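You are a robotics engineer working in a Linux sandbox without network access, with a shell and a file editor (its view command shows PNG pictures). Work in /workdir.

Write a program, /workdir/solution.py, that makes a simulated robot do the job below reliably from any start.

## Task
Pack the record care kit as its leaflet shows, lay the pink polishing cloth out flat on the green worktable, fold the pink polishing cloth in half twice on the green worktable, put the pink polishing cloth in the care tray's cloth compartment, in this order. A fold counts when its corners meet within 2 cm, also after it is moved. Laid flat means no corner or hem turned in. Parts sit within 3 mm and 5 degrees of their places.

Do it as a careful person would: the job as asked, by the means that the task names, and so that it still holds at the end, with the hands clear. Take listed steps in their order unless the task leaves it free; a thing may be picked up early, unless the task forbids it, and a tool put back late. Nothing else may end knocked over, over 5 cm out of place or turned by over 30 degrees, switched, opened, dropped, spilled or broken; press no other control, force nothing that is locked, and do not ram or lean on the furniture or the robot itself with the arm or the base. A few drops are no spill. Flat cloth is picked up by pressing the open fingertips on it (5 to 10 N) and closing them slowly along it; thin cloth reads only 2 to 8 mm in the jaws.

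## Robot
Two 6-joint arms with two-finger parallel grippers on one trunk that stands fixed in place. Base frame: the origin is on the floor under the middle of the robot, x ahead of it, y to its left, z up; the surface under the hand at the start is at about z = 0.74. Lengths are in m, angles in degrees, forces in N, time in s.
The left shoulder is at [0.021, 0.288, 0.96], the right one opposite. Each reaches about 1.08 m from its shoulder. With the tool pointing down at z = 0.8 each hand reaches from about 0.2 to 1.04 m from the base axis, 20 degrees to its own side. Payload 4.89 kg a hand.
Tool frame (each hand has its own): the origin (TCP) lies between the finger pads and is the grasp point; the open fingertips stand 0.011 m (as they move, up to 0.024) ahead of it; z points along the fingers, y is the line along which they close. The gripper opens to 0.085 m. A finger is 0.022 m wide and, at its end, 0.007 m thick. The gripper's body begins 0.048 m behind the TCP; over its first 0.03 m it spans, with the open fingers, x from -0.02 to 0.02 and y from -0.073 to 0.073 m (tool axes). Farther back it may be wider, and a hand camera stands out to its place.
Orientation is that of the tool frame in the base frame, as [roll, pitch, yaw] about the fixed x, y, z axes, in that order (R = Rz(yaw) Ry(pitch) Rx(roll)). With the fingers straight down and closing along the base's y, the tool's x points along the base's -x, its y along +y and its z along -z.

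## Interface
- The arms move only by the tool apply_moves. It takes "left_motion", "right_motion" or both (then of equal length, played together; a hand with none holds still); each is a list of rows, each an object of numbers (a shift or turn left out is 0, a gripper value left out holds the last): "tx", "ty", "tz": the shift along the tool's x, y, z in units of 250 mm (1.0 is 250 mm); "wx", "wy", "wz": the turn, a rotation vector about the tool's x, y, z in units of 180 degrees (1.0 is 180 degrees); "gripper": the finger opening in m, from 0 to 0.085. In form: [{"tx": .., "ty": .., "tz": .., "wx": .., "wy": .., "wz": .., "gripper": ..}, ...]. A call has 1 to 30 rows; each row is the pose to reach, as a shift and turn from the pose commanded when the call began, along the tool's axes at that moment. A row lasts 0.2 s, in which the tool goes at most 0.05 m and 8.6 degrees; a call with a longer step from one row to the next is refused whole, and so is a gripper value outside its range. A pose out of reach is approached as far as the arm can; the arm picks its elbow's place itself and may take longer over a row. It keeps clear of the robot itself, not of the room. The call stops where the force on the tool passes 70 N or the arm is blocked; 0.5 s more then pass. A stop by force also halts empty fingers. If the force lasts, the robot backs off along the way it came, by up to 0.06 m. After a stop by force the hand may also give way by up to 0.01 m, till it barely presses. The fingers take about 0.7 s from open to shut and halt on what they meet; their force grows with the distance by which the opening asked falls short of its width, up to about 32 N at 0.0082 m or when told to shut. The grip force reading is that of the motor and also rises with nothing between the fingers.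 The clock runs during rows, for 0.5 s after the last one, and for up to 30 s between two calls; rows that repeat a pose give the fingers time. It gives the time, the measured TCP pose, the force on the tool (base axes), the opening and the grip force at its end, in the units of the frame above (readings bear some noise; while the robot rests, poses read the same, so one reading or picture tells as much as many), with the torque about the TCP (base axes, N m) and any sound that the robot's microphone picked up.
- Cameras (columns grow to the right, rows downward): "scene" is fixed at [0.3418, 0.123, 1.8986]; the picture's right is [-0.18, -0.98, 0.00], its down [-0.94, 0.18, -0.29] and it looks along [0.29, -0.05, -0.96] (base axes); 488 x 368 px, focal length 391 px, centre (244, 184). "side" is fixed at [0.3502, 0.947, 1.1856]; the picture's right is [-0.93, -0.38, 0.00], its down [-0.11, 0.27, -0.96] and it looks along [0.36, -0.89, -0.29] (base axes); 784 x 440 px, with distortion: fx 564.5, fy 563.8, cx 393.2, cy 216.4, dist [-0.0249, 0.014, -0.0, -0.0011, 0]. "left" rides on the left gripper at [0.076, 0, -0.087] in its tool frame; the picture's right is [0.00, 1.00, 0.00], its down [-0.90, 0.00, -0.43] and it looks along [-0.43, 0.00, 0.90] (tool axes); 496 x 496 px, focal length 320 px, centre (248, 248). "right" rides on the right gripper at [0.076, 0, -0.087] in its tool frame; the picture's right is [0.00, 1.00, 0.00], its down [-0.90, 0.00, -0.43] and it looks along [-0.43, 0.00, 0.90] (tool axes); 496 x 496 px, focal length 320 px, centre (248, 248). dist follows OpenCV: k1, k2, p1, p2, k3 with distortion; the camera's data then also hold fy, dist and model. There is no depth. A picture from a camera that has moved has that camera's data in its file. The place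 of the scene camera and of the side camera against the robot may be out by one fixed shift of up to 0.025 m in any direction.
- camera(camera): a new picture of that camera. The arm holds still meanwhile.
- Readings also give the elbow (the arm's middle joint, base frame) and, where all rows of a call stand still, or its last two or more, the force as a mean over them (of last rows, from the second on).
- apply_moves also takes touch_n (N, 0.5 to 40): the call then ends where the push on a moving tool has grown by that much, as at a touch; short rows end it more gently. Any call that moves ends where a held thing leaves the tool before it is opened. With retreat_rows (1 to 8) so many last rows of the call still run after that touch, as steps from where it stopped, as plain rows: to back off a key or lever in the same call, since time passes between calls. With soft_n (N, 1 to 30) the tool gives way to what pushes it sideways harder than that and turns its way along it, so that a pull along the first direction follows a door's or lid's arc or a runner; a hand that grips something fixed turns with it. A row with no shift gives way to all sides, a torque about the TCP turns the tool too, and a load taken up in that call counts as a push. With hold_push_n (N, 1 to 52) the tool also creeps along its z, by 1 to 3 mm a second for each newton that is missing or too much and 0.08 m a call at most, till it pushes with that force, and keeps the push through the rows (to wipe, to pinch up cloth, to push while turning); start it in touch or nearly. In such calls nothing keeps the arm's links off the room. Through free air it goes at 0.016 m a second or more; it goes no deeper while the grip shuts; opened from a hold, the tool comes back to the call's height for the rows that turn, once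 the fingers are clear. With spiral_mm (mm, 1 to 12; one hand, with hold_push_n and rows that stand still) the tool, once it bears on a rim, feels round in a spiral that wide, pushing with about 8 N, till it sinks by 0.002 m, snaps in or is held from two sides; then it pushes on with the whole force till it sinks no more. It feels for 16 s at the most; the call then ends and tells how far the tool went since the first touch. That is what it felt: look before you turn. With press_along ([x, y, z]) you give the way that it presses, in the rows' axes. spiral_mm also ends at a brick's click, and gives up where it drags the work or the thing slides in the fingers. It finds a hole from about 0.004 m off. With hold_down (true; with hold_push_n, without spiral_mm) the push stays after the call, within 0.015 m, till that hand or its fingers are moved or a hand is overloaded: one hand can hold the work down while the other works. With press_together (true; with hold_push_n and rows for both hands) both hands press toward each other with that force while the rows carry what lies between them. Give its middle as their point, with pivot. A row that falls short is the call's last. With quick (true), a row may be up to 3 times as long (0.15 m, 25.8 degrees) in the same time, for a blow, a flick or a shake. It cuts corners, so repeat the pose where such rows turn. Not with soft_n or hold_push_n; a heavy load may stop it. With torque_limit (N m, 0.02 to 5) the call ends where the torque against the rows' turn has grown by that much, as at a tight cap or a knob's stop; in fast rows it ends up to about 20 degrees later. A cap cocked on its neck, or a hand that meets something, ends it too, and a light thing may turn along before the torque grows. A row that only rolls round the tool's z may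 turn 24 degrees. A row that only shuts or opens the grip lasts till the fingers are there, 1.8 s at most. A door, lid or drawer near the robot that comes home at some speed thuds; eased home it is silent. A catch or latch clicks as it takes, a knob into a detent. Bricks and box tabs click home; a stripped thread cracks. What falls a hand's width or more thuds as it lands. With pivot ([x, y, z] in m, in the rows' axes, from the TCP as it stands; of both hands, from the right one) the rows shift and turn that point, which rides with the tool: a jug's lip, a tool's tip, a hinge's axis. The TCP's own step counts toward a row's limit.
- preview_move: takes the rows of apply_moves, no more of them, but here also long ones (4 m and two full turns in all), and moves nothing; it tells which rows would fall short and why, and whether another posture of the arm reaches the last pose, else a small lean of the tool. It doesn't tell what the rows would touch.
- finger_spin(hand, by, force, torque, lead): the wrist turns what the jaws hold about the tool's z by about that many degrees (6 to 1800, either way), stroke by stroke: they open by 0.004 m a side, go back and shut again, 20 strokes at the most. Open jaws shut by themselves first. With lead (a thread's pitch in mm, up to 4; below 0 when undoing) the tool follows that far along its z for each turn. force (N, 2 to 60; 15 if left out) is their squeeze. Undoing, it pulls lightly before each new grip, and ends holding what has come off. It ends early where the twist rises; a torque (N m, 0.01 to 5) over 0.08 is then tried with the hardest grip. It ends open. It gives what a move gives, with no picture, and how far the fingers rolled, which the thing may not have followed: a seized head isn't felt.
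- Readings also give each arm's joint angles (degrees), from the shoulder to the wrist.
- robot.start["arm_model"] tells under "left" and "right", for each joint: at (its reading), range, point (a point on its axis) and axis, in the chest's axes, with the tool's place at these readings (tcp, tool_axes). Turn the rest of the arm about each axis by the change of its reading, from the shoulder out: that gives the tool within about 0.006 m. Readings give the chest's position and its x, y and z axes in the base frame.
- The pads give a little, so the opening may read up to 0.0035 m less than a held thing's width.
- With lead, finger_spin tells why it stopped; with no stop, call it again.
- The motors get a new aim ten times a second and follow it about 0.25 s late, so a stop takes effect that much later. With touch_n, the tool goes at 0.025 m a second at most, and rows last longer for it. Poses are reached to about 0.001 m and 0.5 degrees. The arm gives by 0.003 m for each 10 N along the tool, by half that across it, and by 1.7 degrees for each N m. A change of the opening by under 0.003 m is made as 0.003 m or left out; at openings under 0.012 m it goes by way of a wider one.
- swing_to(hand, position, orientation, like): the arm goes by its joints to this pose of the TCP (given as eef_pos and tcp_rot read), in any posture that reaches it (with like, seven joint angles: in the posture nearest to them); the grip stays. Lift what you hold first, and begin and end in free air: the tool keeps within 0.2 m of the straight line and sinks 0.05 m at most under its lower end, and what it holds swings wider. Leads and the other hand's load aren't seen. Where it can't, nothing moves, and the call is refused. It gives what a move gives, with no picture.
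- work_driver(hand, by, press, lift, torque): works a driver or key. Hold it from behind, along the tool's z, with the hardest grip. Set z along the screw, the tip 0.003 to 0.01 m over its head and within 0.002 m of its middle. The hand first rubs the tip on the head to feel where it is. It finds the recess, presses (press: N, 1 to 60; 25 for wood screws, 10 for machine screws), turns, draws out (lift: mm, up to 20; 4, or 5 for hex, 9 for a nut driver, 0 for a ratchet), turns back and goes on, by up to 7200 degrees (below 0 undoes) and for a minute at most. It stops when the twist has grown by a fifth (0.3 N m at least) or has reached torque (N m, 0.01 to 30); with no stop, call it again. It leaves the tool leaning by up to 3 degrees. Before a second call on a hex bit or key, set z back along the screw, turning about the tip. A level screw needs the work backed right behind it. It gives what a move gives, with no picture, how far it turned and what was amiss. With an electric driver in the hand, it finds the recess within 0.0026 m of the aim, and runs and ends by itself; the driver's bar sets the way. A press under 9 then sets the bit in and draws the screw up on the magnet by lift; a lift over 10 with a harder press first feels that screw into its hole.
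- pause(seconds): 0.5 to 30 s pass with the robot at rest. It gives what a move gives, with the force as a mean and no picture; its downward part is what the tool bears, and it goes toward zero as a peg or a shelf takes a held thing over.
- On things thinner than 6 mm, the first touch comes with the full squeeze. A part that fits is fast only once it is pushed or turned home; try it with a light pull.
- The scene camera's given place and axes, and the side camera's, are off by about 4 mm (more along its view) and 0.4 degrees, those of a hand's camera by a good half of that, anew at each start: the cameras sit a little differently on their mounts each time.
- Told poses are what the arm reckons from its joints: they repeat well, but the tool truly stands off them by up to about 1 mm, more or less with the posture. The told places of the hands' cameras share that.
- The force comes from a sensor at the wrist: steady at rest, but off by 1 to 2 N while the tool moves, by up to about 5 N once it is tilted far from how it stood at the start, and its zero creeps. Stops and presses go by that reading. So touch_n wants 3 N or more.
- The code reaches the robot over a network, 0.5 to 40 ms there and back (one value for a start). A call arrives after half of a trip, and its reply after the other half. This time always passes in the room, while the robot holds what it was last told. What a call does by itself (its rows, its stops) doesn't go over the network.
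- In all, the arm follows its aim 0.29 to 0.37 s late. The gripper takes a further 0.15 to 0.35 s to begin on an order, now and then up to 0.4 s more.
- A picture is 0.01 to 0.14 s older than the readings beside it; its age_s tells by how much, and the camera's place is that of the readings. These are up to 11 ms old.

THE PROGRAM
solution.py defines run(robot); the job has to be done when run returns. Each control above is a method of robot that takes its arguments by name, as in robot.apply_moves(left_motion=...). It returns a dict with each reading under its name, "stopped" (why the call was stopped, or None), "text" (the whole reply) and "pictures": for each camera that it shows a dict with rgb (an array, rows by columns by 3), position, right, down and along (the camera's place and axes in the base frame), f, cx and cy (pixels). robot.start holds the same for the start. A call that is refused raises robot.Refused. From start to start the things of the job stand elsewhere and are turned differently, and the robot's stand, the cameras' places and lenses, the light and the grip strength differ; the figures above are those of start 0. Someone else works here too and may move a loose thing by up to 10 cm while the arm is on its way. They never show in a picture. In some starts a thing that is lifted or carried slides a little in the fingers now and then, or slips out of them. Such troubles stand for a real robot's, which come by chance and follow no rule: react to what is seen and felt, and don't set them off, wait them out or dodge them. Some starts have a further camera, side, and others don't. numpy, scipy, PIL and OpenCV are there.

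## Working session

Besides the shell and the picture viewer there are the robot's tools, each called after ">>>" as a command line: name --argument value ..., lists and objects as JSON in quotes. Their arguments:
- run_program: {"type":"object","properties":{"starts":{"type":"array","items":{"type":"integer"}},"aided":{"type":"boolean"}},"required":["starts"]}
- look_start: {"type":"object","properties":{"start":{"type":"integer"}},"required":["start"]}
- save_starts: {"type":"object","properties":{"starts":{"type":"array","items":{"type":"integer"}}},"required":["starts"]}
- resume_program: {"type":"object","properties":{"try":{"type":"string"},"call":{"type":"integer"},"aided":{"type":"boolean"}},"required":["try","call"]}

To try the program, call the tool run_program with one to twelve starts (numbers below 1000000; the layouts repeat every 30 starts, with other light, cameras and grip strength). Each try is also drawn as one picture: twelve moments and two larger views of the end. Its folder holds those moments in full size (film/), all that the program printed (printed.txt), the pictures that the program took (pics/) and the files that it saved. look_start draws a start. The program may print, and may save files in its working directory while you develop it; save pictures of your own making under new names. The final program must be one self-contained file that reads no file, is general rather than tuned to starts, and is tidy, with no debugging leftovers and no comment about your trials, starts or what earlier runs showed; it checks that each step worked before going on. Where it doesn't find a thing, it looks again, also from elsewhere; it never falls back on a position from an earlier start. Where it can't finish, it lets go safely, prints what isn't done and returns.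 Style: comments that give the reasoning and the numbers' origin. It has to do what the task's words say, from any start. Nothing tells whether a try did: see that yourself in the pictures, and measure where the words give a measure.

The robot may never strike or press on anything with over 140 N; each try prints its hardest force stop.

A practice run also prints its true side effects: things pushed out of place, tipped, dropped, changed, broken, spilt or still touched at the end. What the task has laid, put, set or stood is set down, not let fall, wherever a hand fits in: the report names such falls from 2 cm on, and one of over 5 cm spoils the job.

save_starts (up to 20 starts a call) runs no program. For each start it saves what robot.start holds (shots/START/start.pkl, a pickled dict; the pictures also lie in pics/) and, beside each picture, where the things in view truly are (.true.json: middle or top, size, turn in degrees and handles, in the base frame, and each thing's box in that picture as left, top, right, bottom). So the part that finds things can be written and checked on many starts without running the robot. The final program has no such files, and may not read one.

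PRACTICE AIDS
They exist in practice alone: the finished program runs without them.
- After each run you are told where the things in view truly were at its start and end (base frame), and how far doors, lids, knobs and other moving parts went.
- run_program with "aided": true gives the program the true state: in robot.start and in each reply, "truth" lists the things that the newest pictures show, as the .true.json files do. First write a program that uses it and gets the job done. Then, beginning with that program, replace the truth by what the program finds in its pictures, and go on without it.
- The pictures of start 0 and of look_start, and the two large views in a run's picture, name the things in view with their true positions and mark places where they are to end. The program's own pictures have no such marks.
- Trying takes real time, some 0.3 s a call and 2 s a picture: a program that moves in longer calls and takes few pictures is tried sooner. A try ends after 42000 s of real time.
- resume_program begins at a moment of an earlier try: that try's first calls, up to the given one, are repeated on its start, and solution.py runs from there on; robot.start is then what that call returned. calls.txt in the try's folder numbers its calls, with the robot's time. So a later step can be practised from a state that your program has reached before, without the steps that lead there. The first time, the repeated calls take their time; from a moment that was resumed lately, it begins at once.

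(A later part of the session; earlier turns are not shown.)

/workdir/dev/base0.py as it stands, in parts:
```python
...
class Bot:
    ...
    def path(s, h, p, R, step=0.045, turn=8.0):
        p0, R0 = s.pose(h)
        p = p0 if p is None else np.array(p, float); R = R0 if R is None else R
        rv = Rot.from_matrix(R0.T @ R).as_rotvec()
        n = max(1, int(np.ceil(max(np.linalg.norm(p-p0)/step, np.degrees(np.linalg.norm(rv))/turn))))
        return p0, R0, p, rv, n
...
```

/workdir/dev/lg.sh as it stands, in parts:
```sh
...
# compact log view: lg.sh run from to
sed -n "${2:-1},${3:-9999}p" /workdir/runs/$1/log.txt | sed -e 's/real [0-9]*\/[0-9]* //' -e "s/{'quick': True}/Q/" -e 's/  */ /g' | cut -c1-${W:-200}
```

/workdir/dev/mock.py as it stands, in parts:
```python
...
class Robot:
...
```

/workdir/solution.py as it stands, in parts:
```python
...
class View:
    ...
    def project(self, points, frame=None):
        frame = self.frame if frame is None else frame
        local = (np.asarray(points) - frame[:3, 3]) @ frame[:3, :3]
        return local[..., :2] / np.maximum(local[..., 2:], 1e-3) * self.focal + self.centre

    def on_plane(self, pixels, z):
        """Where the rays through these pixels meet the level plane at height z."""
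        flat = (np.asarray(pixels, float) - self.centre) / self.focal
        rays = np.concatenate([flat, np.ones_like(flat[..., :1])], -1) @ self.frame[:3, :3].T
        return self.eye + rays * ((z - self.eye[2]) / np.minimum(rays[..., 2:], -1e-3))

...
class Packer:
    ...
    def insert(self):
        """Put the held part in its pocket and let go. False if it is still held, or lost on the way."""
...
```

```bash
cd /workdir && cat > dev/mock2.py <<'EOF'
"""Dry run of the cloth code on drawn pictures: python dev/mock2.py [start]"""
import sys,os,runpy,numpy as np,cv2
sys.path.insert(0,'/workdir/dev'); from mock import *
n=int(sys.argv[1]) if len(sys.argv)>1 else 0; r=Robot(n); T={t['name']:t for t in r.truth}; os.makedirs('/tmp/mock',exist_ok=True); os.chdir('/tmp/mock')
G=runpy.run_path('/workdir/solution.py'); G=G['run'].__globals__
tx,ty=T['green worktable']['top'][:2]; C=np.array(T['pink polishing cloth']['own_corners'])[:,:2]
d=G['unit'](C[2]-C[3]); l=G['left_of'](d); a=C[3]; b=C[2]
shape=[np.array([a,a+.07*d-.0*l-.05*l, (a+b)/2-.04*l, b-.05*d-.05*l, b, b-.05*d+.05*l,(a+b)/2+.16*l,a+.05*d+.07*l])]
def cam(s,camera):
    p=dict(s.start['pictures'].get(camera,s.start['pictures']['scene']))
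    if camera in s.p:
        R=s.R[camera]; p.update(position=s.p[camera]+R@[.076,0,-.087],right=R[:,1],down=R@[-.903,0,-.43],along=R@[-.43,0,.903])
        V=G['View'](p); im=np.zeros((496,496,3),'u1')+90
        P=V.on_plane(np.dstack(np.meshgrid(np.arange(496),np.arange(496))),.74)
        im[(P[...,0]>tx-.32)&(P[...,0]<tx+.27)&(abs(P[...,1]-ty)<.69)]=(117,136,114); im[(P[...,0]>tx-.29)&(P[...,0]<tx+.06)&(abs(P[...,1]-ty)<.2)]=(168,148,123)
        cv2.fillPoly(im,[V.project(np.insert(shape[0],2,.742,axis=1)).clip(-3000,3000).round().astype('i4')],(135,60,80)); p['rgb']=im
    return dict(pictures={camera:p},truth=s.truth,stopped=None,text='')
Robot.camera=cam
def ts(self): self.tray=G['pose']([*T['record care tray']['centre'][:2],0],G['spin'](G['UP'],T['record care tray']['yaw']))
G['Bench'].take_stock=ts; G['Bench'].track_tray=lambda s,*a: True
sq=np.array([[-1,-1],[1,-1],[1,1],[-1,1.]])
def after(cls,name,f):
    g=getattr(cls,name)
    def h(self,*a,**k): x=g(self,*a,**k); shape[0]=f(self,*a); return x
    setattr(cls,name,h)
def pulled(s,c,*a):
    a=s.spot-[.1,.12]; d=G['unit'](C[2]-a); l=G['left_of'](d); b=a+.25*d
    return np.array([a,a+.05*d-.05*l,b-.05*d-.05*l,b,b-.05*d+.05*l,(a+b)/2+.16*l,a+.05*d+.05*l])
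F=G['Folder']; after(F,'pull',pulled); after(F,'spread',lambda s,*a:s.spot+sq*.128); after(F,'fold_once',lambda s,*a:s.place+sq*[.064,.128]); after(F,'stow',lambda s,*a:s.place+sq*.064)
so=F.swing_over
def so2(s,*a): shape[0]=s.spot+[-.05,.064]+sq*.064; return so(s,*a)
F.swing_over=so2
G['run'](r); print('sim time',round(r.t))
EOF
python dev/mock2.py 2 && grep -vE "pic|CLOTH" /tmp/mock/log.txt | cut -c1-215 | sed 's/real [0-9/]* //; s/\[0, 0, 0.0\], //g'
```

```text
sim time 111
 [1] apply 4 {'quick': True} t 1.3  ('r', [0.45, -0.3, 1.02], [-180.0, 0.0, -180.0], 0.085) 
 [2] apply 3 {'quick': True} t 2.4  ('l', [0.5225, 0.22, 1.0991], [-180.0, -12.0, -180.0], 0.085) 
 [4] apply 4 {'quick': True} t 3.7  ('l', [0.7424, 0.22, 1.0991], [180.0, -12.0, 180.0], 0.085) 
 [6] apply 4 {'quick': True} t 5.0  ('l', [0.7025, 0.42, 1.0991], [180.0, -12.0, 180.0], 0.085) 
SPOT [0.64 0.26] 0.985 [0.77, -0.13, 0.74]
 [8] apply 4 {'quick': True} t 6.3  ('l', [0.8254, 0.3667, 0.9991], [180.0, -12.0, 180.0], 0.085) 
  OUT sides [183. 183. 147.  73.] area 0.286 True corners 720,408:0.93*3 856,279:0.81*2 784,277:0.24 736,325:0.19 898,458:0.14
> pull ([0.72  0.408],[-0.826  0.564],0.9324)
 [10] apply 4 {'quick': True} t 7.6  ('l', [0.729, 0.402, 0.8895], [-180.0, -0.0, 145.7], 0.056) 
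 [11] apply 3  t 8.7  ('l', [0.7291, 0.402, 0.7896], [-180.0, -0.0, 145.7], 0.056) 
 [12] apply 4  t 10.0  ('l', [0.729, 0.4021, 0.7595], [-180.0, -0.0, 145.7], 0.056) 
 [13] apply 6 {'hold_push_n': 7.0} t 11.7  ('l', [0.729, 0.4021, 0.7595], [-180.0, -0.0, 145.7], 0.0016) 
 [14] apply 2  t 12.6  ('l', [0.729, 0.4021, 0.7675], [-180.0, -0.0, 145.7], 0.0016) 
< take  -> True
 [15] apply 13  t 15.7  ('l', [0.5401, 0.14, 0.77], [180.0, -0.0, -123.9], 0.0016) 
 [17] apply 1  t 16.4  ('l', [0.5401, 0.14, 0.77], [180.0, -0.0, -123.9], 0.025) 
 [18] apply 3  t 17.5  ('l', [0.5401, 0.14, 0.82], [180.0, -0.0, -123.9], 0.025) 
< pull ([0.72  0.408],[-0.826  0.564],0.9324) -> True
 [19] apply 2  t 18.4  ('l', [0.5401, 0.14, 0.89], [180.0, -0.0, -123.9], 0.025) 
 [20] apply 5 {'quick': True} t 19.9  ('l', [0.6633, 0.2563, 0.9991], [-180.0, -12.0, -180.0], 0.085) 
  OUT sides [204. 203.  91. 183.] area 0.434 True corners 540,140:0.94 769,240:0.91 590,336:0.40 743,175:0.14 606,114:0.14
> spread {left,right},{left,right},[1. 0.]
 [22] apply 10 {'quick': True} t 22.4  ('l', [0.7589, 0.3158, 0.9196], [-180.0, 0.0, 23.6], 0.085) ('r', [0.5503, 0.0646, 0.9195], [-180.0, 0.0, -156.6], 0.085) 
 [23] apply 3 {'quick': True} t 23.5  ('l', [0.7591, 0.2357, 0.8896], [-180.0, 0.0, 23.6], 0.056) ('r', [0.5503, 0.1445, 0.8896], [-180.0, 0.0, -156.6], 0.056) 
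 [24] apply 3  t 24.6  ('l', [0.759, 0.2357, 0.7895], [-180.0, 0.0, 23.6], 0.056) ('r', [0.5503, 0.1446, 0.7895], [-180.0, 0.0, -156.6], 0.056) 
 [25] apply 4  t 25.9  ('l', [0.7591, 0.2357, 0.7595], [-180.0, 0.0, 23.6], 0.056) ('r', [0.5503, 0.1446, 0.7596], [-180.0, 0.0, -156.6], 0.056) 
 [26] apply 6 {'hold_push_n': 7.0} t 27.6  ('l', [0.7591, 0.2357, 0.7595], [-180.0, 0.0, 23.6], 0.0016) ('r', [0.5503, 0.1446, 0.7596], [-180.0, 0.0, -156.6], 0.0016) 
 [27] apply 2  t 28.5  ('l', [0.7591, 0.2357, 0.7675], [-180.0, 0.0, 23.6], 0.0016) ('r', [0.5503, 0.1446, 0.7676], [-180.0, 0.0, -156.6], 0.0016) 
< take  -> True
 [28] apply 3  t 29.6  ('l', [0.7591, 0.2357, 0.8875], [-180.0, 0.0, 23.6], 0.0016) ('r', [0.5503, 0.1446, 0.8876], [-180.0, 0.0, -156.6], 0.0016) 
 [29] apply 14  t 32.9  ('l', [0.4726, 0.3741, 1.049], [-180.0, 0.0, 45.0], 0.0016) ('r', [0.4725, 0.1461, 1.049], [180.0, 0.0, -45.0], 0.0016) 
 [30] apply 15 {'touch_n': 3} t 36.4  ('l', [0.4726, 0.445, 1.049], [-180.0, 0.0, 45.0], 0.0016) ('r', [0.4724, 0.0751, 1.049], [180.0, 0.0, -45.0], 0.0016) 
 [31] apply 1  t 37.1  ('l', [0.4725, 0.443, 1.049], [-180.0, 0.0, 45.0], 0.0016) ('r', [0.4725, 0.0771, 1.049], [180.0, 0.0, -45.0], 0.0016) 
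 [33] apply 22  t 42.0  ('l', [0.7625, 0.4427, 0.77], [-180.0, 0.0, 45.0], 0.0016) ('r', [0.7625, 0.0769, 0.77], [180.0, 0.0, -45.0], 0.0016) 
< drape (left,right),[1. 0.],0.25,0.04 -> True
 [35] apply 1  t 42.7  ('l', [0.7625, 0.4427, 0.77], [-180.0, 0.0, 45.0], 0.025) ('r', [0.7625, 0.0769, 0.77], [180.0, 0.0, -45.0], 0.025) 
 [36] apply 3  t 43.8  ('l', [0.7625, 0.4427, 0.82], [-180.0, 0.0, 45.0], 0.025) ('r', [0.7625, 0.0769, 0.82], [180.0, 0.0, -45.0], 0.025) 
< spread {left,right},{left,right},[1. 0.] -> None
 [37] apply 2  t 44.7  ('l', [0.7625, 0.4427, 0.89], [-180.0, 0.0, 45.0], 0.025) ('r', [0.7625, 0.0769, 0.89], [180.0, 0.0, -45.0], 0.025) 
 [38] apply 8 {'quick': True} t 46.8  ('r', [0.4497, -0.2998, 1.02], [180.0, 0.0, 180.0], 0.025) 
 [39] apply 9 {'quick': True} t 49.1  ('l', [0.6853, 0.2601, 0.9991], [180.0, -12.0, 180.0], 0.085) 
 [41] apply 2 {'quick': True} t 50.0  ('l', [0.6836, 0.2601, 1.0591], [-180.0, -12.0, 180.0], 0.085) 
  OUT sides [257. 257. 256. 257.] area 1.009 True corners 512,388:0.92 512,132:0.92 768,131:0.88 768,389:0.87
FLAT
> fold_once 
 [43] apply 7 {'quick': True} t 51.9  ('l', [0.6401, 0.4597, 0.9235], [-180.0, 0.0, 89.8], 0.085) ('r', [0.6397, 0.0606, 0.9234], [-180.0, 0.0, -90.2], 0.025) 
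 [44] apply 3 {'quick': True} t 53.0  ('l', [0.6401, 0.3796, 0.8934], [-180.0, 0.0, 89.9], 0.03) ('r', [0.6396, 0.1405, 0.8934], [180.0, 0.0, -90.1], 0.03) 
 [45] apply 3  t 54.1  ('l', [0.6401, 0.3796, 0.7934], [-180.0, 0.0, 89.9], 0.03) ('r', [0.6396, 0.1406, 0.7934], [-180.0, 0.0, -90.1], 0.03) 
 [46] apply 4  t 55.4  ('l', [0.64, 0.3796, 0.7634], [-180.0, 0.0, 89.9], 0.03) ('r', [0.6396, 0.1406, 0.7634], [-180.0, 0.0, -90.1], 0.03) 
 [47] apply 6 {'hold_push_n': 7.0} t 57.1  ('l', [0.64, 0.3796, 0.7634], [-180.0, 0.0, 89.9], 0.0016) ('r', [0.6396, 0.1406, 0.7634], [-180.0, 0.0, -90.1], 0.0016) 
 [48] apply 2  t 58.0  ('l', [0.64, 0.3796, 0.7714], [-180.0, 0.0, 89.9], 0.0016) ('r', [0.6396, 0.1406, 0.7714], [-180.0, 0.0, -90.1], 0.0016) 
< take  -> True
 [49] apply 11  t 60.7  ('l', [0.69, 0.3795, 0.899], [-180.0, 0.0, 90.0], 0.0016) ('r', [0.69, 0.1404, 0.899], [-180.0, 0.0, -90.0], 0.0016) 
 [51] apply 12  t 63.6  ('l', [0.518, 0.3796, 0.7668], [150.0, 0.0, 90.0], 0.0016) ('r', [0.518, 0.1405, 0.7668], [-150.0, 0.0, -90.0], 0.0016) 
< drape (left,right),[-1. -0.],0.115,0.045 -> True
 [53] apply 1  t 64.3  ('l', [0.518, 0.3796, 0.7668], [150.0, 0.0, 90.0], 0.025) ('r', [0.518, 0.1405, 0.7668], [-150.0, 0.0, -90.0], 0.025) 
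 [54] apply 2  t 65.2  ('l', [0.493, 0.3796, 0.8101], [150.0, 0.0, 90.0], 0.025) ('r', [0.493, 0.1405, 0.8101], [-150.0, 0.0, -90.0], 0.025) 
< fold_once  -> True
 [55] apply 2  t 66.1  ('l', [0.493, 0.3796, 0.89], [150.0, 0.0, 90.0], 0.025) ('r', [0.493, 0.1405, 0.89], [-150.0, 0.0, -90.0], 0.025) 
 [56] apply 7 {'quick': True} t 68.0  ('l', [0.4201, 0.62, 1.02], [-180.0, -0.0, 180.0], 0.025) 
 [57] apply 7 {'quick': True} t 69.9  ('r', [0.6355, 0.26, 0.9991], [180.0, -12.0, 180.0], 0.085) 
  OUT sides [128. 257. 128. 256.] area 0.501 True corners 526,387:0.96 526,133:0.94 654,388:0.92 654,132:0.91
> fold_twice [-0. -1.]
 [59] apply 9 {'quick': True} t 72.2  ('r', [0.4498, -0.3, 1.02], [180.0, -0.0, 180.0], 0.085) 
 [60] apply 8 {'quick': True} t 74.3  ('l', [0.5898, 0.1463, 0.8963], [170.0, -0.0, 179.9], 0.046) 
 [61] apply 3  t 75.4  ('l', [0.5899, 0.1463, 0.7964], [170.0, 0.0, 179.9], 0.046) 
 [62] apply 4  t 76.7  ('l', [0.5899, 0.1463, 0.7663], [170.0, 0.0, 180.0], 0.046) 
 [63] apply 6 {'hold_push_n': 10.0} t 78.4  ('l', [0.5899, 0.1463, 0.7663], [170.0, 0.0, 180.0], 0.0016) 
 [64] apply 2  t 79.3  ('l', [0.5899, 0.1463, 0.7743], [170.0, 0.0, 180.0], 0.0016) 
< take 10 -> True
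 [65] apply 7  t 81.2  ('l', [0.5901, 0.2694, 0.8538], [-167.5, -0.0, 180.0], 0.0016) 
 [67] apply 6  t 82.9  ('l', [0.5902, 0.3917, 0.7697], [-145.0, -0.1, 179.9], 0.0016) 
 [69] apply 1  t 83.6  ('l', [0.5902, 0.3917, 0.7697], [-145.0, -0.1, 179.9], 0.025) 
 [70] apply 3  t 84.7  ('l', [0.5903, 0.4204, 0.8106], [-145.0, -0.1, 179.9], 0.025) 
< fold_twice [-0. -1.] -> True
STAYED (np.float32(0.0), np.int64(42))
 [71] apply 2  t 85.6  ('l', [0.5903, 0.4204, 0.89], [-145.0, -0.1, 179.9], 0.025) 
 [72] apply 4 {'quick': True} t 86.9  ('l', [0.6355, 0.324, 0.9991], [-180.0, -12.0, -180.0], 0.085) 
  OUT sides [127. 129. 128. 128.] area 0.249 True corners 654,261:0.93 654,387:0.93 526,260:0.93 526,388:0.93
> stow [-0. -1.]
 [74] apply 6 {'quick': True} t 88.6  ('l', [0.4197, 0.6199, 1.0199], [-180.0, 0.0, -180.0], 0.085) 
 [75] apply 6 {'quick': True} t 90.3  ('r', [0.7424, -0.1501, 0.9991], [180.0, -12.0, 180.0], 0.085) 
 [77] apply 8 {'quick': True} t 92.4  ('r', [0.5905, 0.2743, 0.8963], [170.0, -0.0, -179.9], 0.046) 
 [78] apply 3  t 93.5  ('r', [0.5904, 0.2743, 0.7963], [170.0, -0.0, -179.9], 0.046) 
 [79] apply 4  t 94.8  ('r', [0.5903, 0.2743, 0.7663], [170.0, -0.0, -179.9], 0.046) 
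 [80] apply 6 {'hold_push_n': 10.0} t 96.5  ('r', [0.5903, 0.2743, 0.7663], [170.0, -0.0, -179.9], 0.0016) 
 [81] apply 2  t 97.4  ('r', [0.5903, 0.2743, 0.7743], [170.0, -0.0, -179.9], 0.0016) 
< take 10 -> True
 [82] apply 28  t 103.5  ('r', [0.8059, -0.028, 0.929], [-180.0, -0.0, 90.0], 0.0016) 
 [84] apply 12  t 106.4  ('r', [0.6597, -0.028, 0.7887], [170.0, -0.0, 90.0], 0.0016) 
< drape (right),[-1. -0.],0.12,0.022 -> True
 [86] apply 1  t 107.1  ('r', [0.6597, -0.028, 0.7887], [170.0, -0.0, 90.0], 0.025) 
 [87] apply 3  t 108.2  ('r', [0.6511, -0.028, 0.8379], [170.0, -0.0, 90.0], 0.025) 
< stow [-0. -1.] -> True
 [88] apply 2  t 109.1  ('r', [0.6511, -0.028, 0.89], [170.0, -0.0, 90.0], 0.025) 
 [89] apply 7 {'quick': True} t 111.0  ('r', [0.7724, -0.028, 0.9991], [180.0, -12.0, 180.0], 0.085) 
  OUT sides [129. 128. 128. 127.] area 0.249 True corners 791,-91:0.93 791,35:0.93 663,-92:0.93 663,36:0.93
```

>>> run_program --starts '[0,2,3,6,7,10,12,14,16,19,23,28]' --aided true

```text
start 0: the program ran to its end; ended at 462 s after 238 calls; force stops 0; side effects: none; picture: runs/034_start0/film.png
truly, at the start (base frame, m): record care tray middle [0.677, -0.2, 0.761], turned -90.0 degrees; blue cleaner bottle middle [0.448, 0.067, 0.788], turned -36.0 degrees; orange cleaner bottle middle [0.53, -0.385, 0.776], turned -93.0 degrees; yellow stylus brush middle [0.54, -0.08, 0.774], turned -18.0 degrees; silver record weight middle [0.465, -0.03, 0.768], turned -87.0 degrees; black stylus scale middle [0.465, -0.365, 0.76], turned -84.0 degrees; walnut record brush middle [0.462, -0.221, 0.765], turned -85.0 degrees; green bubble level middle [0.448, -0.094, 0.76], turned -167.0 degrees; brass spindle adapter middle [0.53, -0.31, 0.765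], turned -88.0 degrees; red stylus box middle [0.521, -0.135, 0.762], turned 92.0 degrees; purple stylus gel pot middle [0.533, -0.232, 0.762], turned -95.0 degrees; pink polishing cloth middle [0.774, 0.306, 0.758], its own corners [[0.811, 0.411, 0.741], [0.788, 0.335, 0.741], [0.833, 0.23, 0.741], [0.701, 0.235, 0.772]], 26% lying open; green worktable top [0.72, -0.18, 0.74], turned -90.0 degrees; care tray's cloth compartment top [0.677, -0.079, 0.755], turned -90.0 degrees; beige work board middle [0.605, -0.2, 0.744], turned -90.0 degrees
truly, at the end (base frame, m): record care tray middle [0.677, -0.2, 0.761], turned -90.0 degrees; blue cleaner bottle middle [0.448, 0.067, 0.788], turned -36.0 degrees; orange cleaner bottle middle [0.53, -0.385, 0.776], turned -93.0 degrees; yellow stylus brush middle [0.54, -0.08, 0.774], turned -18.0 degrees; silver record weight middle [0.465, -0.03, 0.768], turned -87.0 degrees; black stylus scale middle [0.465, -0.365, 0.76], turned -84.0 degrees; walnut record brush middle [0.462, -0.221, 0.765], turned -85.0 degrees; green bubble level middle [0.448, -0.094, 0.76], turned -167.0 degrees; brass spindle adapter middle [0.53, -0.31, 0.765], turned -88.0 degrees; red stylus box middle [0.521, -0.135, 0.762], turned 92.0 degrees; purple stylus gel pot middle [0.533, -0.232, 0.762], turned -95.0 degrees; pink polishing cloth middle [0.828, 0.168, 0.757], its own corners [[0.794, 0.122, 0.741], [0.904, 0.244, 0.756], [0.795, 0.226, 0.741], [0.762, 0.113, 0.741]], 26% lying open; green worktable top [0.72, -0.18, 0.74], turned -90.0 degrees; care tray's cloth compartment top [0.677, -0.079, 0.755], turned -90.0 degrees; care kit leaflet middle [1.095, 0.27, 0.975], turned -90.0 degrees; beige work board middle [0.605, -0.2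, 0.744], turned -90.0 degrees

start 2: the program ran to its end; ended at 320 s after 170 calls; force stops 0; side effects: care cloth on the floor; picture: runs/034_start2/film.png
truly, at the start (base frame, m): record care tray middle [0.727, -0.15, 0.761], turned -90.0 degrees; blue cleaner bottle middle [0.641, 0.119, 0.788], turned 103.0 degrees; orange cleaner bottle middle [0.569, -0.325, 0.776], turned 73.0 degrees; yellow stylus brush middle [0.58, -0.032, 0.774], turned -90.0 degrees; silver record weight middle [0.499, 0.164, 0.759], turned -108.0 degrees; black stylus scale middle [0.515, -0.315, 0.76], turned -84.0 degrees; walnut record brush middle [0.515, -0.19, 0.765], turned -94.0 degrees; green bubble level middle [0.49, -0.017, 0.76], turned -22.0 degrees; brass spindle adapter middle [0.58, -0.26, 0.765], turned -88.0 degrees; red stylus box middle [0.597, -0.105, 0.762], turned -64.0 degrees; purple stylus gel pot middle [0.589, -0.175, 0.762], turned -104.0 degrees; pink polishing cloth middle [0.798, 0.383, 0.759], its own corners [[0.818, 0.485, 0.741], [0.821, 0.392, 0.741], [0.855, 0.278, 0.741], [0.72, 0.408, 0.741]], 30% lying open; green worktable top [0.77, -0.13, 0.74], turned -90.0 degrees; care tray's cloth compartment top [0.727, -0.029, 0.755], turned -90.0 degrees; beige work board middle [0.655, -0.15, 0.744], turned -90.0 degrees
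truly, at the end (base frame, m): record care tray middle [0.727, -0.15, 0.761], turned -90.0 degrees; blue cleaner bottle middle [0.641, 0.119, 0.788], turned 103.0 degrees; orange cleaner bottle middle [0.569, -0.325, 0.776], turned 73.0 degrees; yellow stylus brush middle [0.58, -0.032, 0.774], turned -90.0 degrees; silver record weight middle [0.499, 0.164, 0.759], turned -108.0 degrees; black stylus scale middle [0.515, -0.315, 0.76], turned -84.0 degrees; walnut record brush middle [0.515, -0.19, 0.765], turned -94.0 degrees; green bubble level middle [0.49, -0.017, 0.76], turned -22.0 degrees; brass spindle adapter middle [0.58, -0.26, 0.765], turned -88.0 degrees; red stylus box middle [0.597, -0.105, 0.762], turned -64.0 degrees; purple stylus gel pot middle [0.589, -0.175, 0.762], turned -104.0 degrees; pink polishing cloth middle [0.906, 0.593, 0.009], its own corners [[0.87, 0.611, 0.038], [0.962, 0.491, 0.001], [0.993, 0.669, 0.024], [0.883, 0.7, 0.034]], 43% lying open; green worktable top [0.77, -0.13, 0.74], turned -90.0 degrees; care tray's cloth compartment top [0.727, -0.029, 0.755], turned -90.0 degrees; beige work board middle [0.655, -0.15, 0.744], turned -90.0 degrees

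start 3: the program ran to its end; ended at 466 s after 236 calls; force stops 0; side effects: none; picture: runs/034_start3/film.png
truly, at the start (base frame, m): record care tray middle [0.677, -0.15, 0.761], turned -90.0 degrees; blue cleaner bottle middle [0.611, 0.141, 0.788], turned 48.0 degrees; orange cleaner bottle middle [0.53, -0.335, 0.776], turned -93.0 degrees; yellow stylus brush middle [0.53, -0.068, 0.774], turned -18.0 degrees; silver record weight middle [0.502, 0.06, 0.768], turned 12.0 degrees; black stylus scale middle [0.461, -0.389, 0.757], turned 47.0 degrees; walnut record brush middle [0.465, -0.19, 0.765], turned -94.0 degrees; green bubble level middle [0.489, -0.051, 0.76], turned -180.0 degrees; brass spindle adapter middle [0.529, -0.281, 0.765], turned -137.0 degrees; red stylus box middle [0.527, -0.126, 0.762], turned 167.0 degrees; purple stylus gel pot middle [0.533, -0.182, 0.762], turned -95.0 degrees; pink polishing cloth middle [0.74, 0.424, 0.757], its own corners [[0.738, 0.53, 0.741], [0.739, 0.445, 0.741], [0.821, 0.36, 0.741], [0.644, 0.418, 0.741]], 32% lying open; green worktable top [0.72, -0.13, 0.74], turned -90.0 degrees; care tray's cloth compartment top [0.677, -0.029, 0.755], turned -90.0 degrees; beige work board middle [0.605, -0.15, 0.744], turned -90.0 degrees
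truly, at the end (base frame, m): record care tray middle [0.677, -0.15, 0.761], turned -90.0 degrees; blue cleaner bottle middle [0.611, 0.141, 0.788], turned 48.0 degrees; orange cleaner bottle middle [0.53, -0.335, 0.776], turned -93.0 degrees; yellow stylus brush middle [0.53, -0.068, 0.774], turned -18.0 degrees; silver record weight middle [0.502, 0.06, 0.768], turned 12.0 degrees; black stylus scale middle [0.461, -0.389, 0.757], turned 47.0 degrees; walnut record brush middle [0.465, -0.19, 0.765], turned -94.0 degrees; green bubble level middle [0.489, -0.051, 0.76], turned -180.0 degrees; brass spindle adapter middle [0.529, -0.281, 0.765], turned -137.0 degrees; red stylus box middle [0.527, -0.126, 0.762], turned 167.0 degrees; purple stylus gel pot middle [0.533, -0.182, 0.762], turned -95.0 degrees; pink polishing cloth middle [0.643, 0.404, 0.75], its own corners [[0.722, 0.507, 0.741], [0.637, 0.443, 0.742], [0.568, 0.259, 0.741], [0.649, 0.313, 0.741]], 40% lying open; green worktable top [0.72, -0.13, 0.74], turned -90.0 degrees; care tray's cloth compartment top [0.677, -0.029, 0.755], turned -90.0 degrees; beige work board middle [0.605, -0.15, 0.744], turned -90.0 degrees

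start 6: the program ran to its end; ended at 457 s after 233 calls; force stops 4, the hardest at 156 N; side effects: none; picture: runs/034_start6/film.png
truly, at the start (base frame, m): record care tray middle [0.527, -0.2, 0.761], turned -90.0 degrees; blue cleaner bottle middle [0.425, 0.087, 0.788], turned -117.0 degrees; orange cleaner bottle middle [0.399, -0.375, 0.776], turned 25.0 degrees; yellow stylus brush middle [0.393, -0.072, 0.774], turned 57.0 degrees; silver record weight middle [0.288, -0.02, 0.768], turned -77.0 degrees; black stylus scale middle [0.307, -0.431, 0.758], turned 145.0 degrees; walnut record brush middle [0.315, -0.24, 0.765], turned -94.0 degrees; green bubble level middle [0.319, -0.142, 0.76], turned -110.0 degrees; brass spindle adapter middle [0.38, -0.31, 0.765], turned -88.0 degrees; red stylus box middle [0.38, -0.148, 0.762], turned -85.0 degrees; purple stylus gel pot middle [0.383, -0.232, 0.762], turned -95.0 degrees; pink polishing cloth middle [0.646, 0.368, 0.757], its own corners [[0.667, 0.485, 0.741], [0.661, 0.384, 0.741], [0.722, 0.296, 0.741], [0.547, 0.36, 0.741]], 33% lying open; green worktable top [0.57, -0.18, 0.74], turned -90.0 degrees; care tray's cloth compartment top [0.527, -0.079, 0.755], turned -90.0 degrees; beige work board middle [0.455, -0.2, 0.744], turned -90.0 degrees; care kit leaflet middle [0.95, 0.257, 0.975], turned -91.0 degrees
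truly, at the end (base frame, m): record care tray middle [0.527, -0.2, 0.761], turned -90.0 degrees; blue cleaner bottle middle [0.425, 0.087, 0.788], turned -117.0 degrees; orange cleaner bottle middle [0.399, -0.375, 0.776], turned 25.0 degrees; yellow stylus brush middle [0.393, -0.072, 0.774], turned 57.0 degrees; silver record weight middle [0.288, -0.02, 0.768], turned -77.0 degrees; black stylus scale middle [0.307, -0.431, 0.758], turned 145.0 degrees; walnut record brush middle [0.315, -0.24, 0.765], turned -94.0 degrees; green bubble level middle [0.319, -0.142, 0.76], turned -110.0 degrees; brass spindle adapter middle [0.38, -0.31, 0.765], turned -88.0 degrees; red stylus box middle [0.38, -0.148, 0.762], turned -85.0 degrees; purple stylus gel pot middle [0.383, -0.232, 0.762], turned -95.0 degrees; pink polishing cloth middle [0.669, 0.169, 0.75], its own corners [[0.707, 0.315, 0.741], [0.582, 0.222, 0.751], [0.622, 0.128, 0.741], [0.807, 0.105, 0.753]], 62% lying open; green worktable top [0.57, -0.18, 0.74], turned -90.0 degrees; care tray's cloth compartment top [0.527, -0.079, 0.755], turned -90.0 degrees; beige work board middle [0.455, -0.2, 0.744], turned -90.0 degrees; care kit leaflet middle [0.955, 0.258, 0.975], turned -92.0 degrees

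start 7: the program ran to its end; ended at 452 s after 232 calls; force stops 0; side effects: none; picture: runs/034_start7/film.png
truly, at the start (base frame, m): record care tray middle [0.677, -0.1, 0.761], turned -90.0 degrees; blue cleaner bottle middle [0.518, 0.159, 0.788], turned -105.0 degrees; orange cleaner bottle middle [0.525, -0.298, 0.776], turned -48.0 degrees; yellow stylus brush middle [0.53, 0.018, 0.774], turned -90.0 degrees; silver record weight middle [0.432, 0.099, 0.768], turned -173.0 degrees; black stylus scale middle [0.465, -0.265, 0.76], turned -84.0 degrees; walnut record brush middle [0.465, -0.14, 0.765], turned -94.0 degrees; green bubble level middle [0.421, -0.02, 0.757], turned 103.0 degrees; brass spindle adapter middle [0.538, -0.235, 0.765], turned -179.0 degrees; red stylus box middle [0.53, -0.048, 0.762], turned -85.0 degrees; purple stylus gel pot middle [0.528, -0.117, 0.762], turned 1.0 degrees; pink polishing cloth middle [0.834, 0.44, 0.758], its own corners [[0.802, 0.539, 0.741], [0.857, 0.484, 0.741], [0.927, 0.426, 0.741], [0.761, 0.377, 0.741]], 28% lying open; green worktable top [0.72, -0.08, 0.74], turned -90.0 degrees; care tray's cloth compartment top [0.677, 0.021, 0.755], turned -90.0 degrees; beige work board middle [0.605, -0.1, 0.744], turned -90.0 degrees
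truly, at the end (base frame, m): record care tray middle [0.677, -0.1, 0.761], turned -90.0 degrees; blue cleaner bottle middle [0.518, 0.159, 0.788], turned -105.0 degrees; orange cleaner bottle middle [0.525, -0.298, 0.776], turned -48.0 degrees; yellow stylus brush middle [0.53, 0.018, 0.774], turned -90.0 degrees; silver record weight middle [0.432, 0.099, 0.768], turned -173.0 degrees; black stylus scale middle [0.465, -0.265, 0.76], turned -84.0 degrees; walnut record brush middle [0.465, -0.14, 0.765], turned -94.0 degrees; green bubble level middle [0.421, -0.02, 0.757], turned 103.0 degrees; brass spindle adapter middle [0.538, -0.235, 0.765], turned -179.0 degrees; red stylus box middle [0.53, -0.048, 0.762], turned -85.0 degrees; purple stylus gel pot middle [0.528, -0.117, 0.762], turned 1.0 degrees; pink polishing cloth middle [0.727, 0.278, 0.754], its own corners [[0.735, 0.444, 0.741], [0.759, 0.28, 0.743], [0.688, 0.218, 0.741], [0.749, 0.267, 0.749]], 35% lying open; green worktable top [0.72, -0.08, 0.74], turned -90.0 degrees; care tray's cloth compartment top [0.677, 0.021, 0.755], turned -90.0 degrees; beige work board middle [0.605, -0.1, 0.744], turned -90.0 degrees; care kit leaflet middle [1.098, 0.332, 0.975], turned -87.0 degrees

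start 10: the program ran to its end; ended at 470 s after 238 calls; force stops 0; side effects: none; picture: runs/034_start10/film.png
truly, at the start (base frame, m): record care tray middle [0.627, -0.25, 0.761], turned -90.0 degrees; blue cleaner bottle middle [0.456, 0.03, 0.788], turned -10.0 degrees; orange cleaner bottle middle [0.493, -0.441, 0.776], turned 138.0 degrees; yellow stylus brush middle [0.467, -0.116, 0.774], turned -18.0 degrees; silver record weight middle [0.538, 0.018, 0.759], turned 19.0 degrees; black stylus scale middle [0.419, -0.485, 0.757], turned -157.0 degrees; walnut record brush middle [0.415, -0.29, 0.765], turned -94.0 degrees; green bubble level middle [0.422, -0.12, 0.76], turned -74.0 degrees; brass spindle adapter middle [0.494, -0.374, 0.765], turned 107.0 degrees; red stylus box middle [0.494, -0.17, 0.762], turned 175.0 degrees; purple stylus gel pot middle [0.483, -0.282, 0.762], turned -95.0 degrees; pink polishing cloth middle [0.752, 0.314, 0.759], its own corners [[0.754, 0.42, 0.741], [0.775, 0.334, 0.741], [0.814, 0.24, 0.741], [0.793, 0.354, 0.76]], 25% lying open; green worktable top [0.67, -0.23, 0.74], turned -90.0 degrees; care tray's cloth compartment top [0.627, -0.129, 0.755], turned -90.0 degrees; beige work board middle [0.555, -0.25, 0.744], turned -90.0 degrees; yellow kids t-shirt middle [0.783, -0.785, 0.772], its own corners (two of the hem, then the upper outer ends) [[0.704, -0.79, 0.741], [0.776, -0.781, 0.741], [0.833, -0.884, 0.741], [0.729, -0.709, 0.741]], the middle of its top edge [0.867, -0.808, 0.745], 20% lying open
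truly, at the end (base frame, m): record care tray middle [0.627, -0.25, 0.761], turned -90.0 degrees; blue cleaner bottle middle [0.456, 0.03, 0.788], turned -10.0 degrees; orange cleaner bottle middle [0.493, -0.441, 0.776], turned 138.0 degrees; yellow stylus brush middle [0.467, -0.116, 0.774], turned -18.0 degrees; silver record weight middle [0.538, 0.018, 0.759], turned 19.0 degrees; black stylus scale middle [0.419, -0.485, 0.757], turned -157.0 degrees; walnut record brush middle [0.415, -0.29, 0.765], turned -94.0 degrees; green bubble level middle [0.422, -0.12, 0.76], turned -74.0 degrees; brass spindle adapter middle [0.494, -0.374, 0.765], turned 107.0 degrees; red stylus box middle [0.494, -0.17, 0.762], turned 175.0 degrees; purple stylus gel pot middle [0.483, -0.282, 0.762], turned -95.0 degrees; pink polishing cloth middle [0.764, 0.243, 0.746], its own corners [[0.756, 0.35, 0.746], [0.79, 0.11, 0.744], [0.667, 0.14, 0.767], [0.678, 0.362, 0.751]], 65% lying open; green worktable top [0.67, -0.23, 0.74], turned -90.0 degrees; care tray's cloth compartment top [0.627, -0.129, 0.755], turned -90.0 degrees; blue album cassette middle [0.542, 0.086, 0.477], turned -1.0 degrees; blue album cassette middle [0.542, 0.042, 0.477], turned 1.0 degrees

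start 12: the program ran to its end; ended at 422 s after 250 calls; force stops 0; side effects: none; picture: runs/034_start12/film.png
truly, at the start (base frame, m): record care tray middle [0.534, -0.21, 0.761], turned 95.0 degrees; blue cleaner bottle middle [0.466, 0.149, 0.788], turned -174.0 degrees; orange cleaner bottle middle [0.38, -0.335, 0.776], turned -93.0 degrees; yellow stylus brush middle [0.366, -0.007, 0.774], turned -1.0 degrees; silver record weight middle [0.306, 0.046, 0.768], turned -168.0 degrees; black stylus scale middle [0.315, -0.315, 0.76], turned -84.0 degrees; walnut record brush middle [0.315, -0.19, 0.765], turned -94.0 degrees; green bubble level middle [0.289, -0.069, 0.76], turned 53.0 degrees; brass spindle adapter middle [0.38, -0.26, 0.765], turned -88.0 degrees; red stylus box middle [0.38, -0.098, 0.762], turned -85.0 degrees; purple stylus gel pot middle [0.383, -0.182, 0.762], turned -95.0 degrees; pink polishing cloth middle [0.549, 0.414, 0.759], its own corners [[0.546, 0.527, 0.743], [0.581, 0.445, 0.741], [0.633, 0.349, 0.741], [0.474, 0.373, 0.741]], 30% lying open; green worktable top [0.57, -0.13, 0.74], turned -90.0 degrees; care tray's cloth compartment top [0.544, -0.33, 0.755], turned 95.0 degrees; beige work board middle [0.455, -0.15, 0.744], turned -90.0 degrees
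truly, at the end (base frame, m): record care tray middle [0.534, -0.21, 0.761], turned 95.0 degrees; blue cleaner bottle middle [0.466, 0.149, 0.788], turned -174.0 degrees; orange cleaner bottle middle [0.38, -0.335, 0.776], turned -93.0 degrees; yellow stylus brush middle [0.366, -0.007, 0.774], turned -1.0 degrees; silver record weight middle [0.306, 0.046, 0.768], turned -168.0 degrees; black stylus scale middle [0.315, -0.315, 0.76], turned -84.0 degrees; walnut record brush middle [0.315, -0.19, 0.765], turned -94.0 degrees; green bubble level middle [0.289, -0.069, 0.76], turned 53.0 degrees; brass spindle adapter middle [0.38, -0.26, 0.765], turned -88.0 degrees; red stylus box middle [0.38, -0.098, 0.762], turned -85.0 degrees; purple stylus gel pot middle [0.383, -0.182, 0.762], turned -95.0 degrees; pink polishing cloth middle [0.655, 0.383, 0.749], its own corners [[0.7, 0.507, 0.747], [0.641, 0.462, 0.741], [0.682, 0.262, 0.741], [0.661, 0.267, 0.749]], 38% lying open; care tray's cloth compartment top [0.544, -0.33, 0.755], turned 95.0 degrees; care kit leaflet middle [0.956, 0.309, 0.975], turned -90.0 degrees

start 14: the program ran to its end; ended at 446 s after 254 calls; force stops 0; side effects: none; picture: runs/034_start14/film.png
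truly, at the start (base frame, m): record care tray middle [0.577, -0.2, 0.761], turned -90.0 degrees; blue cleaner bottle middle [0.499, 0.072, 0.788], turned 157.0 degrees; orange cleaner bottle middle [0.43, -0.385, 0.776], turned -93.0 degrees; yellow stylus brush middle [0.455, -0.069, 0.774], turned -170.0 degrees; silver record weight middle [0.339, 0.038, 0.765], turned -123.0 degrees; black stylus scale middle [0.41, -0.473, 0.751], turned -160.0 degrees; walnut record brush middle [0.367, -0.273, 0.765], turned -95.0 degrees; green bubble level middle [0.345, -0.073, 0.76], turned 27.0 degrees; brass spindle adapter middle [0.43, -0.31, 0.765], turned -88.0 degrees; red stylus box middle [0.417, -0.058, 0.762], turned 87.0 degrees; purple stylus gel pot middle [0.433, -0.232, 0.762], turned -95.0 degrees; pink polishing cloth middle [0.677, 0.337, 0.759], its own corners [[0.638, 0.427, 0.741], [0.691, 0.357, 0.741], [0.776, 0.324, 0.741], [0.628, 0.289, 0.741]], 28% lying open; green worktable top [0.62, -0.18, 0.74], turned -90.0 degrees; care tray's cloth compartment top [0.577, -0.079, 0.755], turned -90.0 degrees; beige work board middle [0.505, -0.2, 0.744], turned -90.0 degrees
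truly, at the end (base frame, m): record care tray middle [0.577, -0.2, 0.761], turned -90.0 degrees; blue cleaner bottle middle [0.499, 0.072, 0.788], turned 157.0 degrees; orange cleaner bottle middle [0.43, -0.385, 0.776], turned -93.0 degrees; yellow stylus brush middle [0.455, -0.069, 0.774], turned -170.0 degrees; silver record weight middle [0.339, 0.038, 0.765], turned -123.0 degrees; black stylus scale middle [0.41, -0.473, 0.751], turned -160.0 degrees; walnut record brush middle [0.367, -0.273, 0.765], turned -95.0 degrees; green bubble level middle [0.345, -0.073, 0.76], turned 27.0 degrees; brass spindle adapter middle [0.43, -0.31, 0.765], turned -88.0 degrees; red stylus box middle [0.417, -0.058, 0.762], turned 87.0 degrees; purple stylus gel pot middle [0.433, -0.232, 0.762], turned -95.0 degrees; pink polishing cloth middle [0.727, 0.294, 0.754], its own corners [[0.716, 0.267, 0.741], [0.758, 0.438, 0.759], [0.739, 0.289, 0.741], [0.678, 0.192, 0.741]], 36% lying open; green worktable top [0.62, -0.18, 0.74], turned -90.0 degrees; care tray's cloth compartment top [0.577, -0.079, 0.755], turned -90.0 degrees; beige work board middle [0.505, -0.2, 0.744], turned -90.0 degrees; care kit leaflet middle [1.015, 0.255, 0.975], turned -93.0 degrees

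start 16: the program ran to its end; ended at 467 s after 240 calls; force stops 0; side effects: none; picture: runs/034_start16/film.png
truly, at the start (base frame, m): record care tray middle [0.727, -0.2, 0.761], turned -90.0 degrees; blue cleaner bottle middle [0.475, 0.09, 0.758], turned 4.0 degrees; orange cleaner bottle middle [0.58, -0.385, 0.776], turned -93.0 degrees; yellow stylus brush middle [0.58, -0.082, 0.774], turned -90.0 degrees; silver record weight middle [0.653, 0.105, 0.759], turned -23.0 degrees; black stylus scale middle [0.512, -0.399, 0.76], turned -34.0 degrees; walnut record brush middle [0.515, -0.24, 0.765], turned -94.0 degrees; green bubble level middle [0.536, -0.089, 0.76], turned 7.0 degrees; brass spindle adapter middle [0.58, -0.31, 0.765], turned -88.0 degrees; red stylus box middle [0.574, -0.174, 0.762], turned 171.0 degrees; purple stylus gel pot middle [0.583, -0.232, 0.762], turned -95.0 degrees; pink polishing cloth middle [0.897, 0.384, 0.759], its own corners [[0.852, 0.467, 0.741], [0.892, 0.393, 0.741], [0.991, 0.353, 0.742], [0.855, 0.368, 0.741]], 28% lying open; green worktable top [0.77, -0.18, 0.74], turned -90.0 degrees; care tray's cloth compartment top [0.727, -0.079, 0.755], turned -90.0 degrees; beige work board middle [0.655, -0.2, 0.744], turned -90.0 degrees
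truly, at the end (base frame, m): record care tray middle [0.727, -0.2, 0.761], turned -90.0 degrees; blue cleaner bottle middle [0.475, 0.09, 0.758], turned 4.0 degrees; orange cleaner bottle middle [0.58, -0.385, 0.776], turned -93.0 degrees; yellow stylus brush middle [0.58, -0.082, 0.774], turned -90.0 degrees; silver record weight middle [0.653, 0.105, 0.759], turned -23.0 degrees; black stylus scale middle [0.512, -0.399, 0.76], turned -34.0 degrees; walnut record brush middle [0.515, -0.24, 0.765], turned -94.0 degrees; green bubble level middle [0.536, -0.089, 0.76], turned 7.0 degrees; brass spindle adapter middle [0.58, -0.31, 0.765], turned -88.0 degrees; red stylus box middle [0.574, -0.174, 0.762], turned 171.0 degrees; purple stylus gel pot middle [0.583, -0.232, 0.762], turned -95.0 degrees; pink polishing cloth middle [0.708, 0.269, 0.755], its own corners [[0.662, 0.235, 0.741], [0.714, 0.312, 0.742], [0.835, 0.352, 0.741], [0.683, 0.22, 0.741]], 36% lying open; green worktable top [0.77, -0.18, 0.74], turned -90.0 degrees; care tray's cloth compartment top [0.727, -0.079, 0.755], turned -90.0 degrees; beige work board middle [0.655, -0.2, 0.744], turned -90.0 degrees; care kit leaflet middle [1.156, 0.263, 0.975], turned -90.0 degrees

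start 19: the program ran to its end; ended at 443 s after 243 calls; force stops 0; side effects: none; picture: runs/034_start19/film.png
truly, at the start (base frame, m): record care tray middle [0.627, -0.094, 0.761], turned -91.0 degrees; blue cleaner bottle middle [0.459, 0.118, 0.796], turned -73.0 degrees; orange cleaner bottle middle [0.478, -0.278, 0.776], turned -94.0 degrees; yellow stylus brush middle [0.481, 0.025, 0.774], turned -91.0 degrees; silver record weight middle [0.371, 0.072, 0.766], turned -146.0 degrees; black stylus scale middle [0.507, -0.371, 0.751], turned -33.0 degrees; walnut record brush middle [0.414, -0.132, 0.765], turned -95.0 degrees; green bubble level middle [0.393, -0.001, 0.76], turned -38.0 degrees; brass spindle adapter middle [0.479, -0.203, 0.765], turned -89.0 degrees; red stylus box middle [0.48, -0.041, 0.762], turned -86.0 degrees; purple stylus gel pot middle [0.483, -0.125, 0.762], turned -96.0 degrees; pink polishing cloth middle [0.718, 0.453, 0.757], its own corners [[0.735, 0.582, 0.744], [0.722, 0.47, 0.741], [0.798, 0.374, 0.743], [0.633, 0.437, 0.741]], 32% lying open; green worktable top [0.67, -0.08, 0.74], turned -90.0 degrees; care tray's cloth compartment top [0.628, 0.027, 0.755], turned -91.0 degrees; beige work board middle [0.555, -0.094, 0.744], turned -91.0 degrees; care kit leaflet middle [1.048, 0.318, 0.975], turned -89.0 degrees
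truly, at the end (base frame, m): record care tray middle [0.627, -0.094, 0.761], turned -91.0 degrees; blue cleaner bottle middle [0.459, 0.118, 0.796], turned -73.0 degrees; orange cleaner bottle middle [0.478, -0.278, 0.776], turned -94.0 degrees; yellow stylus brush middle [0.481, 0.025, 0.774], turned -91.0 degrees; silver record weight middle [0.371, 0.072, 0.766], turned -146.0 degrees; black stylus scale middle [0.507, -0.371, 0.751], turned -33.0 degrees; walnut record brush middle [0.414, -0.132, 0.765], turned -95.0 degrees; green bubble level middle [0.393, -0.001, 0.76], turned -38.0 degrees; brass spindle adapter middle [0.479, -0.203, 0.765], turned -89.0 degrees; red stylus box middle [0.48, -0.041, 0.762], turned -86.0 degrees; purple stylus gel pot middle [0.483, -0.125, 0.762], turned -96.0 degrees; pink polishing cloth middle [0.79, 0.308, 0.754], its own corners [[0.777, 0.41, 0.75], [0.855, 0.41, 0.741], [0.76, 0.224, 0.741], [0.739, 0.206, 0.747]], 34% lying open; care tray's cloth compartment top [0.628, 0.027, 0.755], turned -91.0 degrees; care kit leaflet middle [1.048, 0.318, 0.975], turned -89.0 degrees; beige work board middle [0.555, -0.094, 0.744], turned -91.0 degrees

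start 23: the program ran to its end; ended at 136 s after 85 calls; force stops 0; side effects: none; picture: runs/034_start23/film.png
truly, at the start (base frame, m): record care tray middle [0.577, -0.3, 0.761], turned -90.0 degrees; blue cleaner bottle middle [0.332, -0.013, 0.758], turned -179.0 degrees; orange cleaner bottle middle [0.431, -0.51, 0.776], turned 12.0 degrees; yellow stylus brush middle [0.455, -0.167, 0.774], turned 38.0 degrees; silver record weight middle [0.428, 0.013, 0.759], turned 177.0 degrees; black stylus scale middle [0.357, -0.509, 0.76], turned -161.0 degrees; walnut record brush middle [0.365, -0.34, 0.765], turned -94.0 degrees; green bubble level middle [0.357, -0.2, 0.76], turned 4.0 degrees; brass spindle adapter middle [0.43, -0.41, 0.765], turned -88.0 degrees; red stylus box middle [0.443, -0.277, 0.762], turned -9.0 degrees; purple stylus gel pot middle [0.431, -0.346, 0.762], turned 177.0 degrees; pink polishing cloth middle [0.735, 0.251, 0.76], its own corners [[0.726, 0.357, 0.742], [0.747, 0.272, 0.741], [0.82, 0.189, 0.741], [0.645, 0.243, 0.741]], 30% lying open; green worktable top [0.62, -0.28, 0.74], turned -90.0 degrees; care tray's cloth compartment top [0.577, -0.179, 0.755], turned -90.0 degrees; beige work board middle [0.505, -0.3, 0.744], turned -90.0 degrees
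truly, at the end (base frame, m): record care tray middle [0.577, -0.3, 0.761], turned -90.0 degrees; blue cleaner bottle middle [0.332, -0.013, 0.758], turned -179.0 degrees; orange cleaner bottle middle [0.431, -0.51, 0.776], turned 12.0 degrees; yellow stylus brush middle [0.455, -0.167, 0.774], turned 38.0 degrees; silver record weight middle [0.428, 0.013, 0.759], turned 177.0 degrees; black stylus scale middle [0.357, -0.509, 0.76], turned -161.0 degrees; walnut record brush middle [0.365, -0.34, 0.765], turned -94.0 degrees; green bubble level middle [0.357, -0.2, 0.76], turned 4.0 degrees; brass spindle adapter middle [0.43, -0.41, 0.765], turned -88.0 degrees; red stylus box middle [0.443, -0.277, 0.762], turned -9.0 degrees; purple stylus gel pot middle [0.431, -0.346, 0.762], turned 177.0 degrees; pink polishing cloth middle [0.642, 0.104, 0.743], its own corners [[0.516, 0.227, 0.741], [0.763, 0.232, 0.741], [0.757, -0.026, 0.741], [0.534, -0.027, 0.741]], 93% lying open; green worktable top [0.62, -0.28, 0.74], turned -90.0 degrees; care tray's cloth compartment top [0.577, -0.179, 0.755], turned -90.0 degrees; beige work board middle [0.505, -0.3, 0.744], turned -90.0 degrees; care kit leaflet middle [1.007, 0.17, 0.975], turned -89.0 degrees

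start 28: the program ran to its end; ended at 326 s after 201 calls; force stops 0; side effects: none; picture: runs/034_start28/film.png
truly, at the start (base frame, m): record care tray middle [0.62, -0.322, 0.761], turned 88.0 degrees; blue cleaner bottle middle [0.474, 0.126, 0.788], turned -115.0 degrees; orange cleaner bottle middle [0.489, -0.342, 0.776], turned 34.0 degrees; yellow stylus brush middle [0.484, -0.027, 0.774], turned -91.0 degrees; silver record weight middle [0.373, 0.142, 0.759], turned 5.0 degrees; black stylus scale middle [0.435, -0.363, 0.76], turned -85.0 degrees; walnut record brush middle [0.416, -0.184, 0.765], turned -95.0 degrees; green bubble level middle [0.418, -0.069, 0.76], turned -92.0 degrees; brass spindle adapter middle [0.479, -0.255, 0.765], turned -89.0 degrees; red stylus box middle [0.486, -0.122, 0.762], turned -24.0 degrees; purple stylus gel pot middle [0.484, -0.177, 0.762], turned -96.0 degrees; pink polishing cloth middle [0.744, 0.413, 0.757], its own corners [[0.705, 0.526, 0.741], [0.757, 0.467, 0.743], [0.851, 0.405, 0.741], [0.665, 0.339, 0.741]], 35% lying open; green worktable top [0.67, -0.13, 0.74], turned -90.0 degrees; care tray's cloth compartment top [0.617, -0.442, 0.755], turned 88.0 degrees; beige work board middle [0.556, -0.146, 0.744], turned -91.0 degrees; care kit leaflet middle [1.045, 0.289, 0.975], turned -89.0 degrees
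truly, at the end (base frame, m): record care tray middle [0.62, -0.322, 0.761], turned 88.0 degrees; blue cleaner bottle middle [0.474, 0.126, 0.788], turned -115.0 degrees; orange cleaner bottle middle [0.489, -0.342, 0.776], turned 34.0 degrees; yellow stylus brush middle [0.484, -0.027, 0.774], turned -91.0 degrees; silver record weight middle [0.373, 0.142, 0.759], turned 5.0 degrees; black stylus scale middle [0.435, -0.363, 0.76], turned -85.0 degrees; walnut record brush middle [0.416, -0.184, 0.765], turned -95.0 degrees; green bubble level middle [0.418, -0.069, 0.76], turned -92.0 degrees; brass spindle adapter middle [0.479, -0.255, 0.765], turned -89.0 degrees; red stylus box middle [0.486, -0.122, 0.762], turned -24.0 degrees; purple stylus gel pot middle [0.484, -0.177, 0.762], turned -96.0 degrees; pink polishing cloth middle [0.745, 0.294, 0.753], its own corners [[0.787, 0.418, 0.743], [0.8, 0.376, 0.741], [0.81, 0.151, 0.756], [0.615, 0.264, 0.741]], 46% lying open; green worktable top [0.67, -0.13, 0.74], turned -90.0 degrees; care tray's cloth compartment top [0.617, -0.442, 0.755], turned 88.0 degrees; beige work board middle [0.556, -0.146, 0.744], turned -91.0 degrees; blue album cassette middle [0.542, 0.054, 0.477], turned -1.0 degrees
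```

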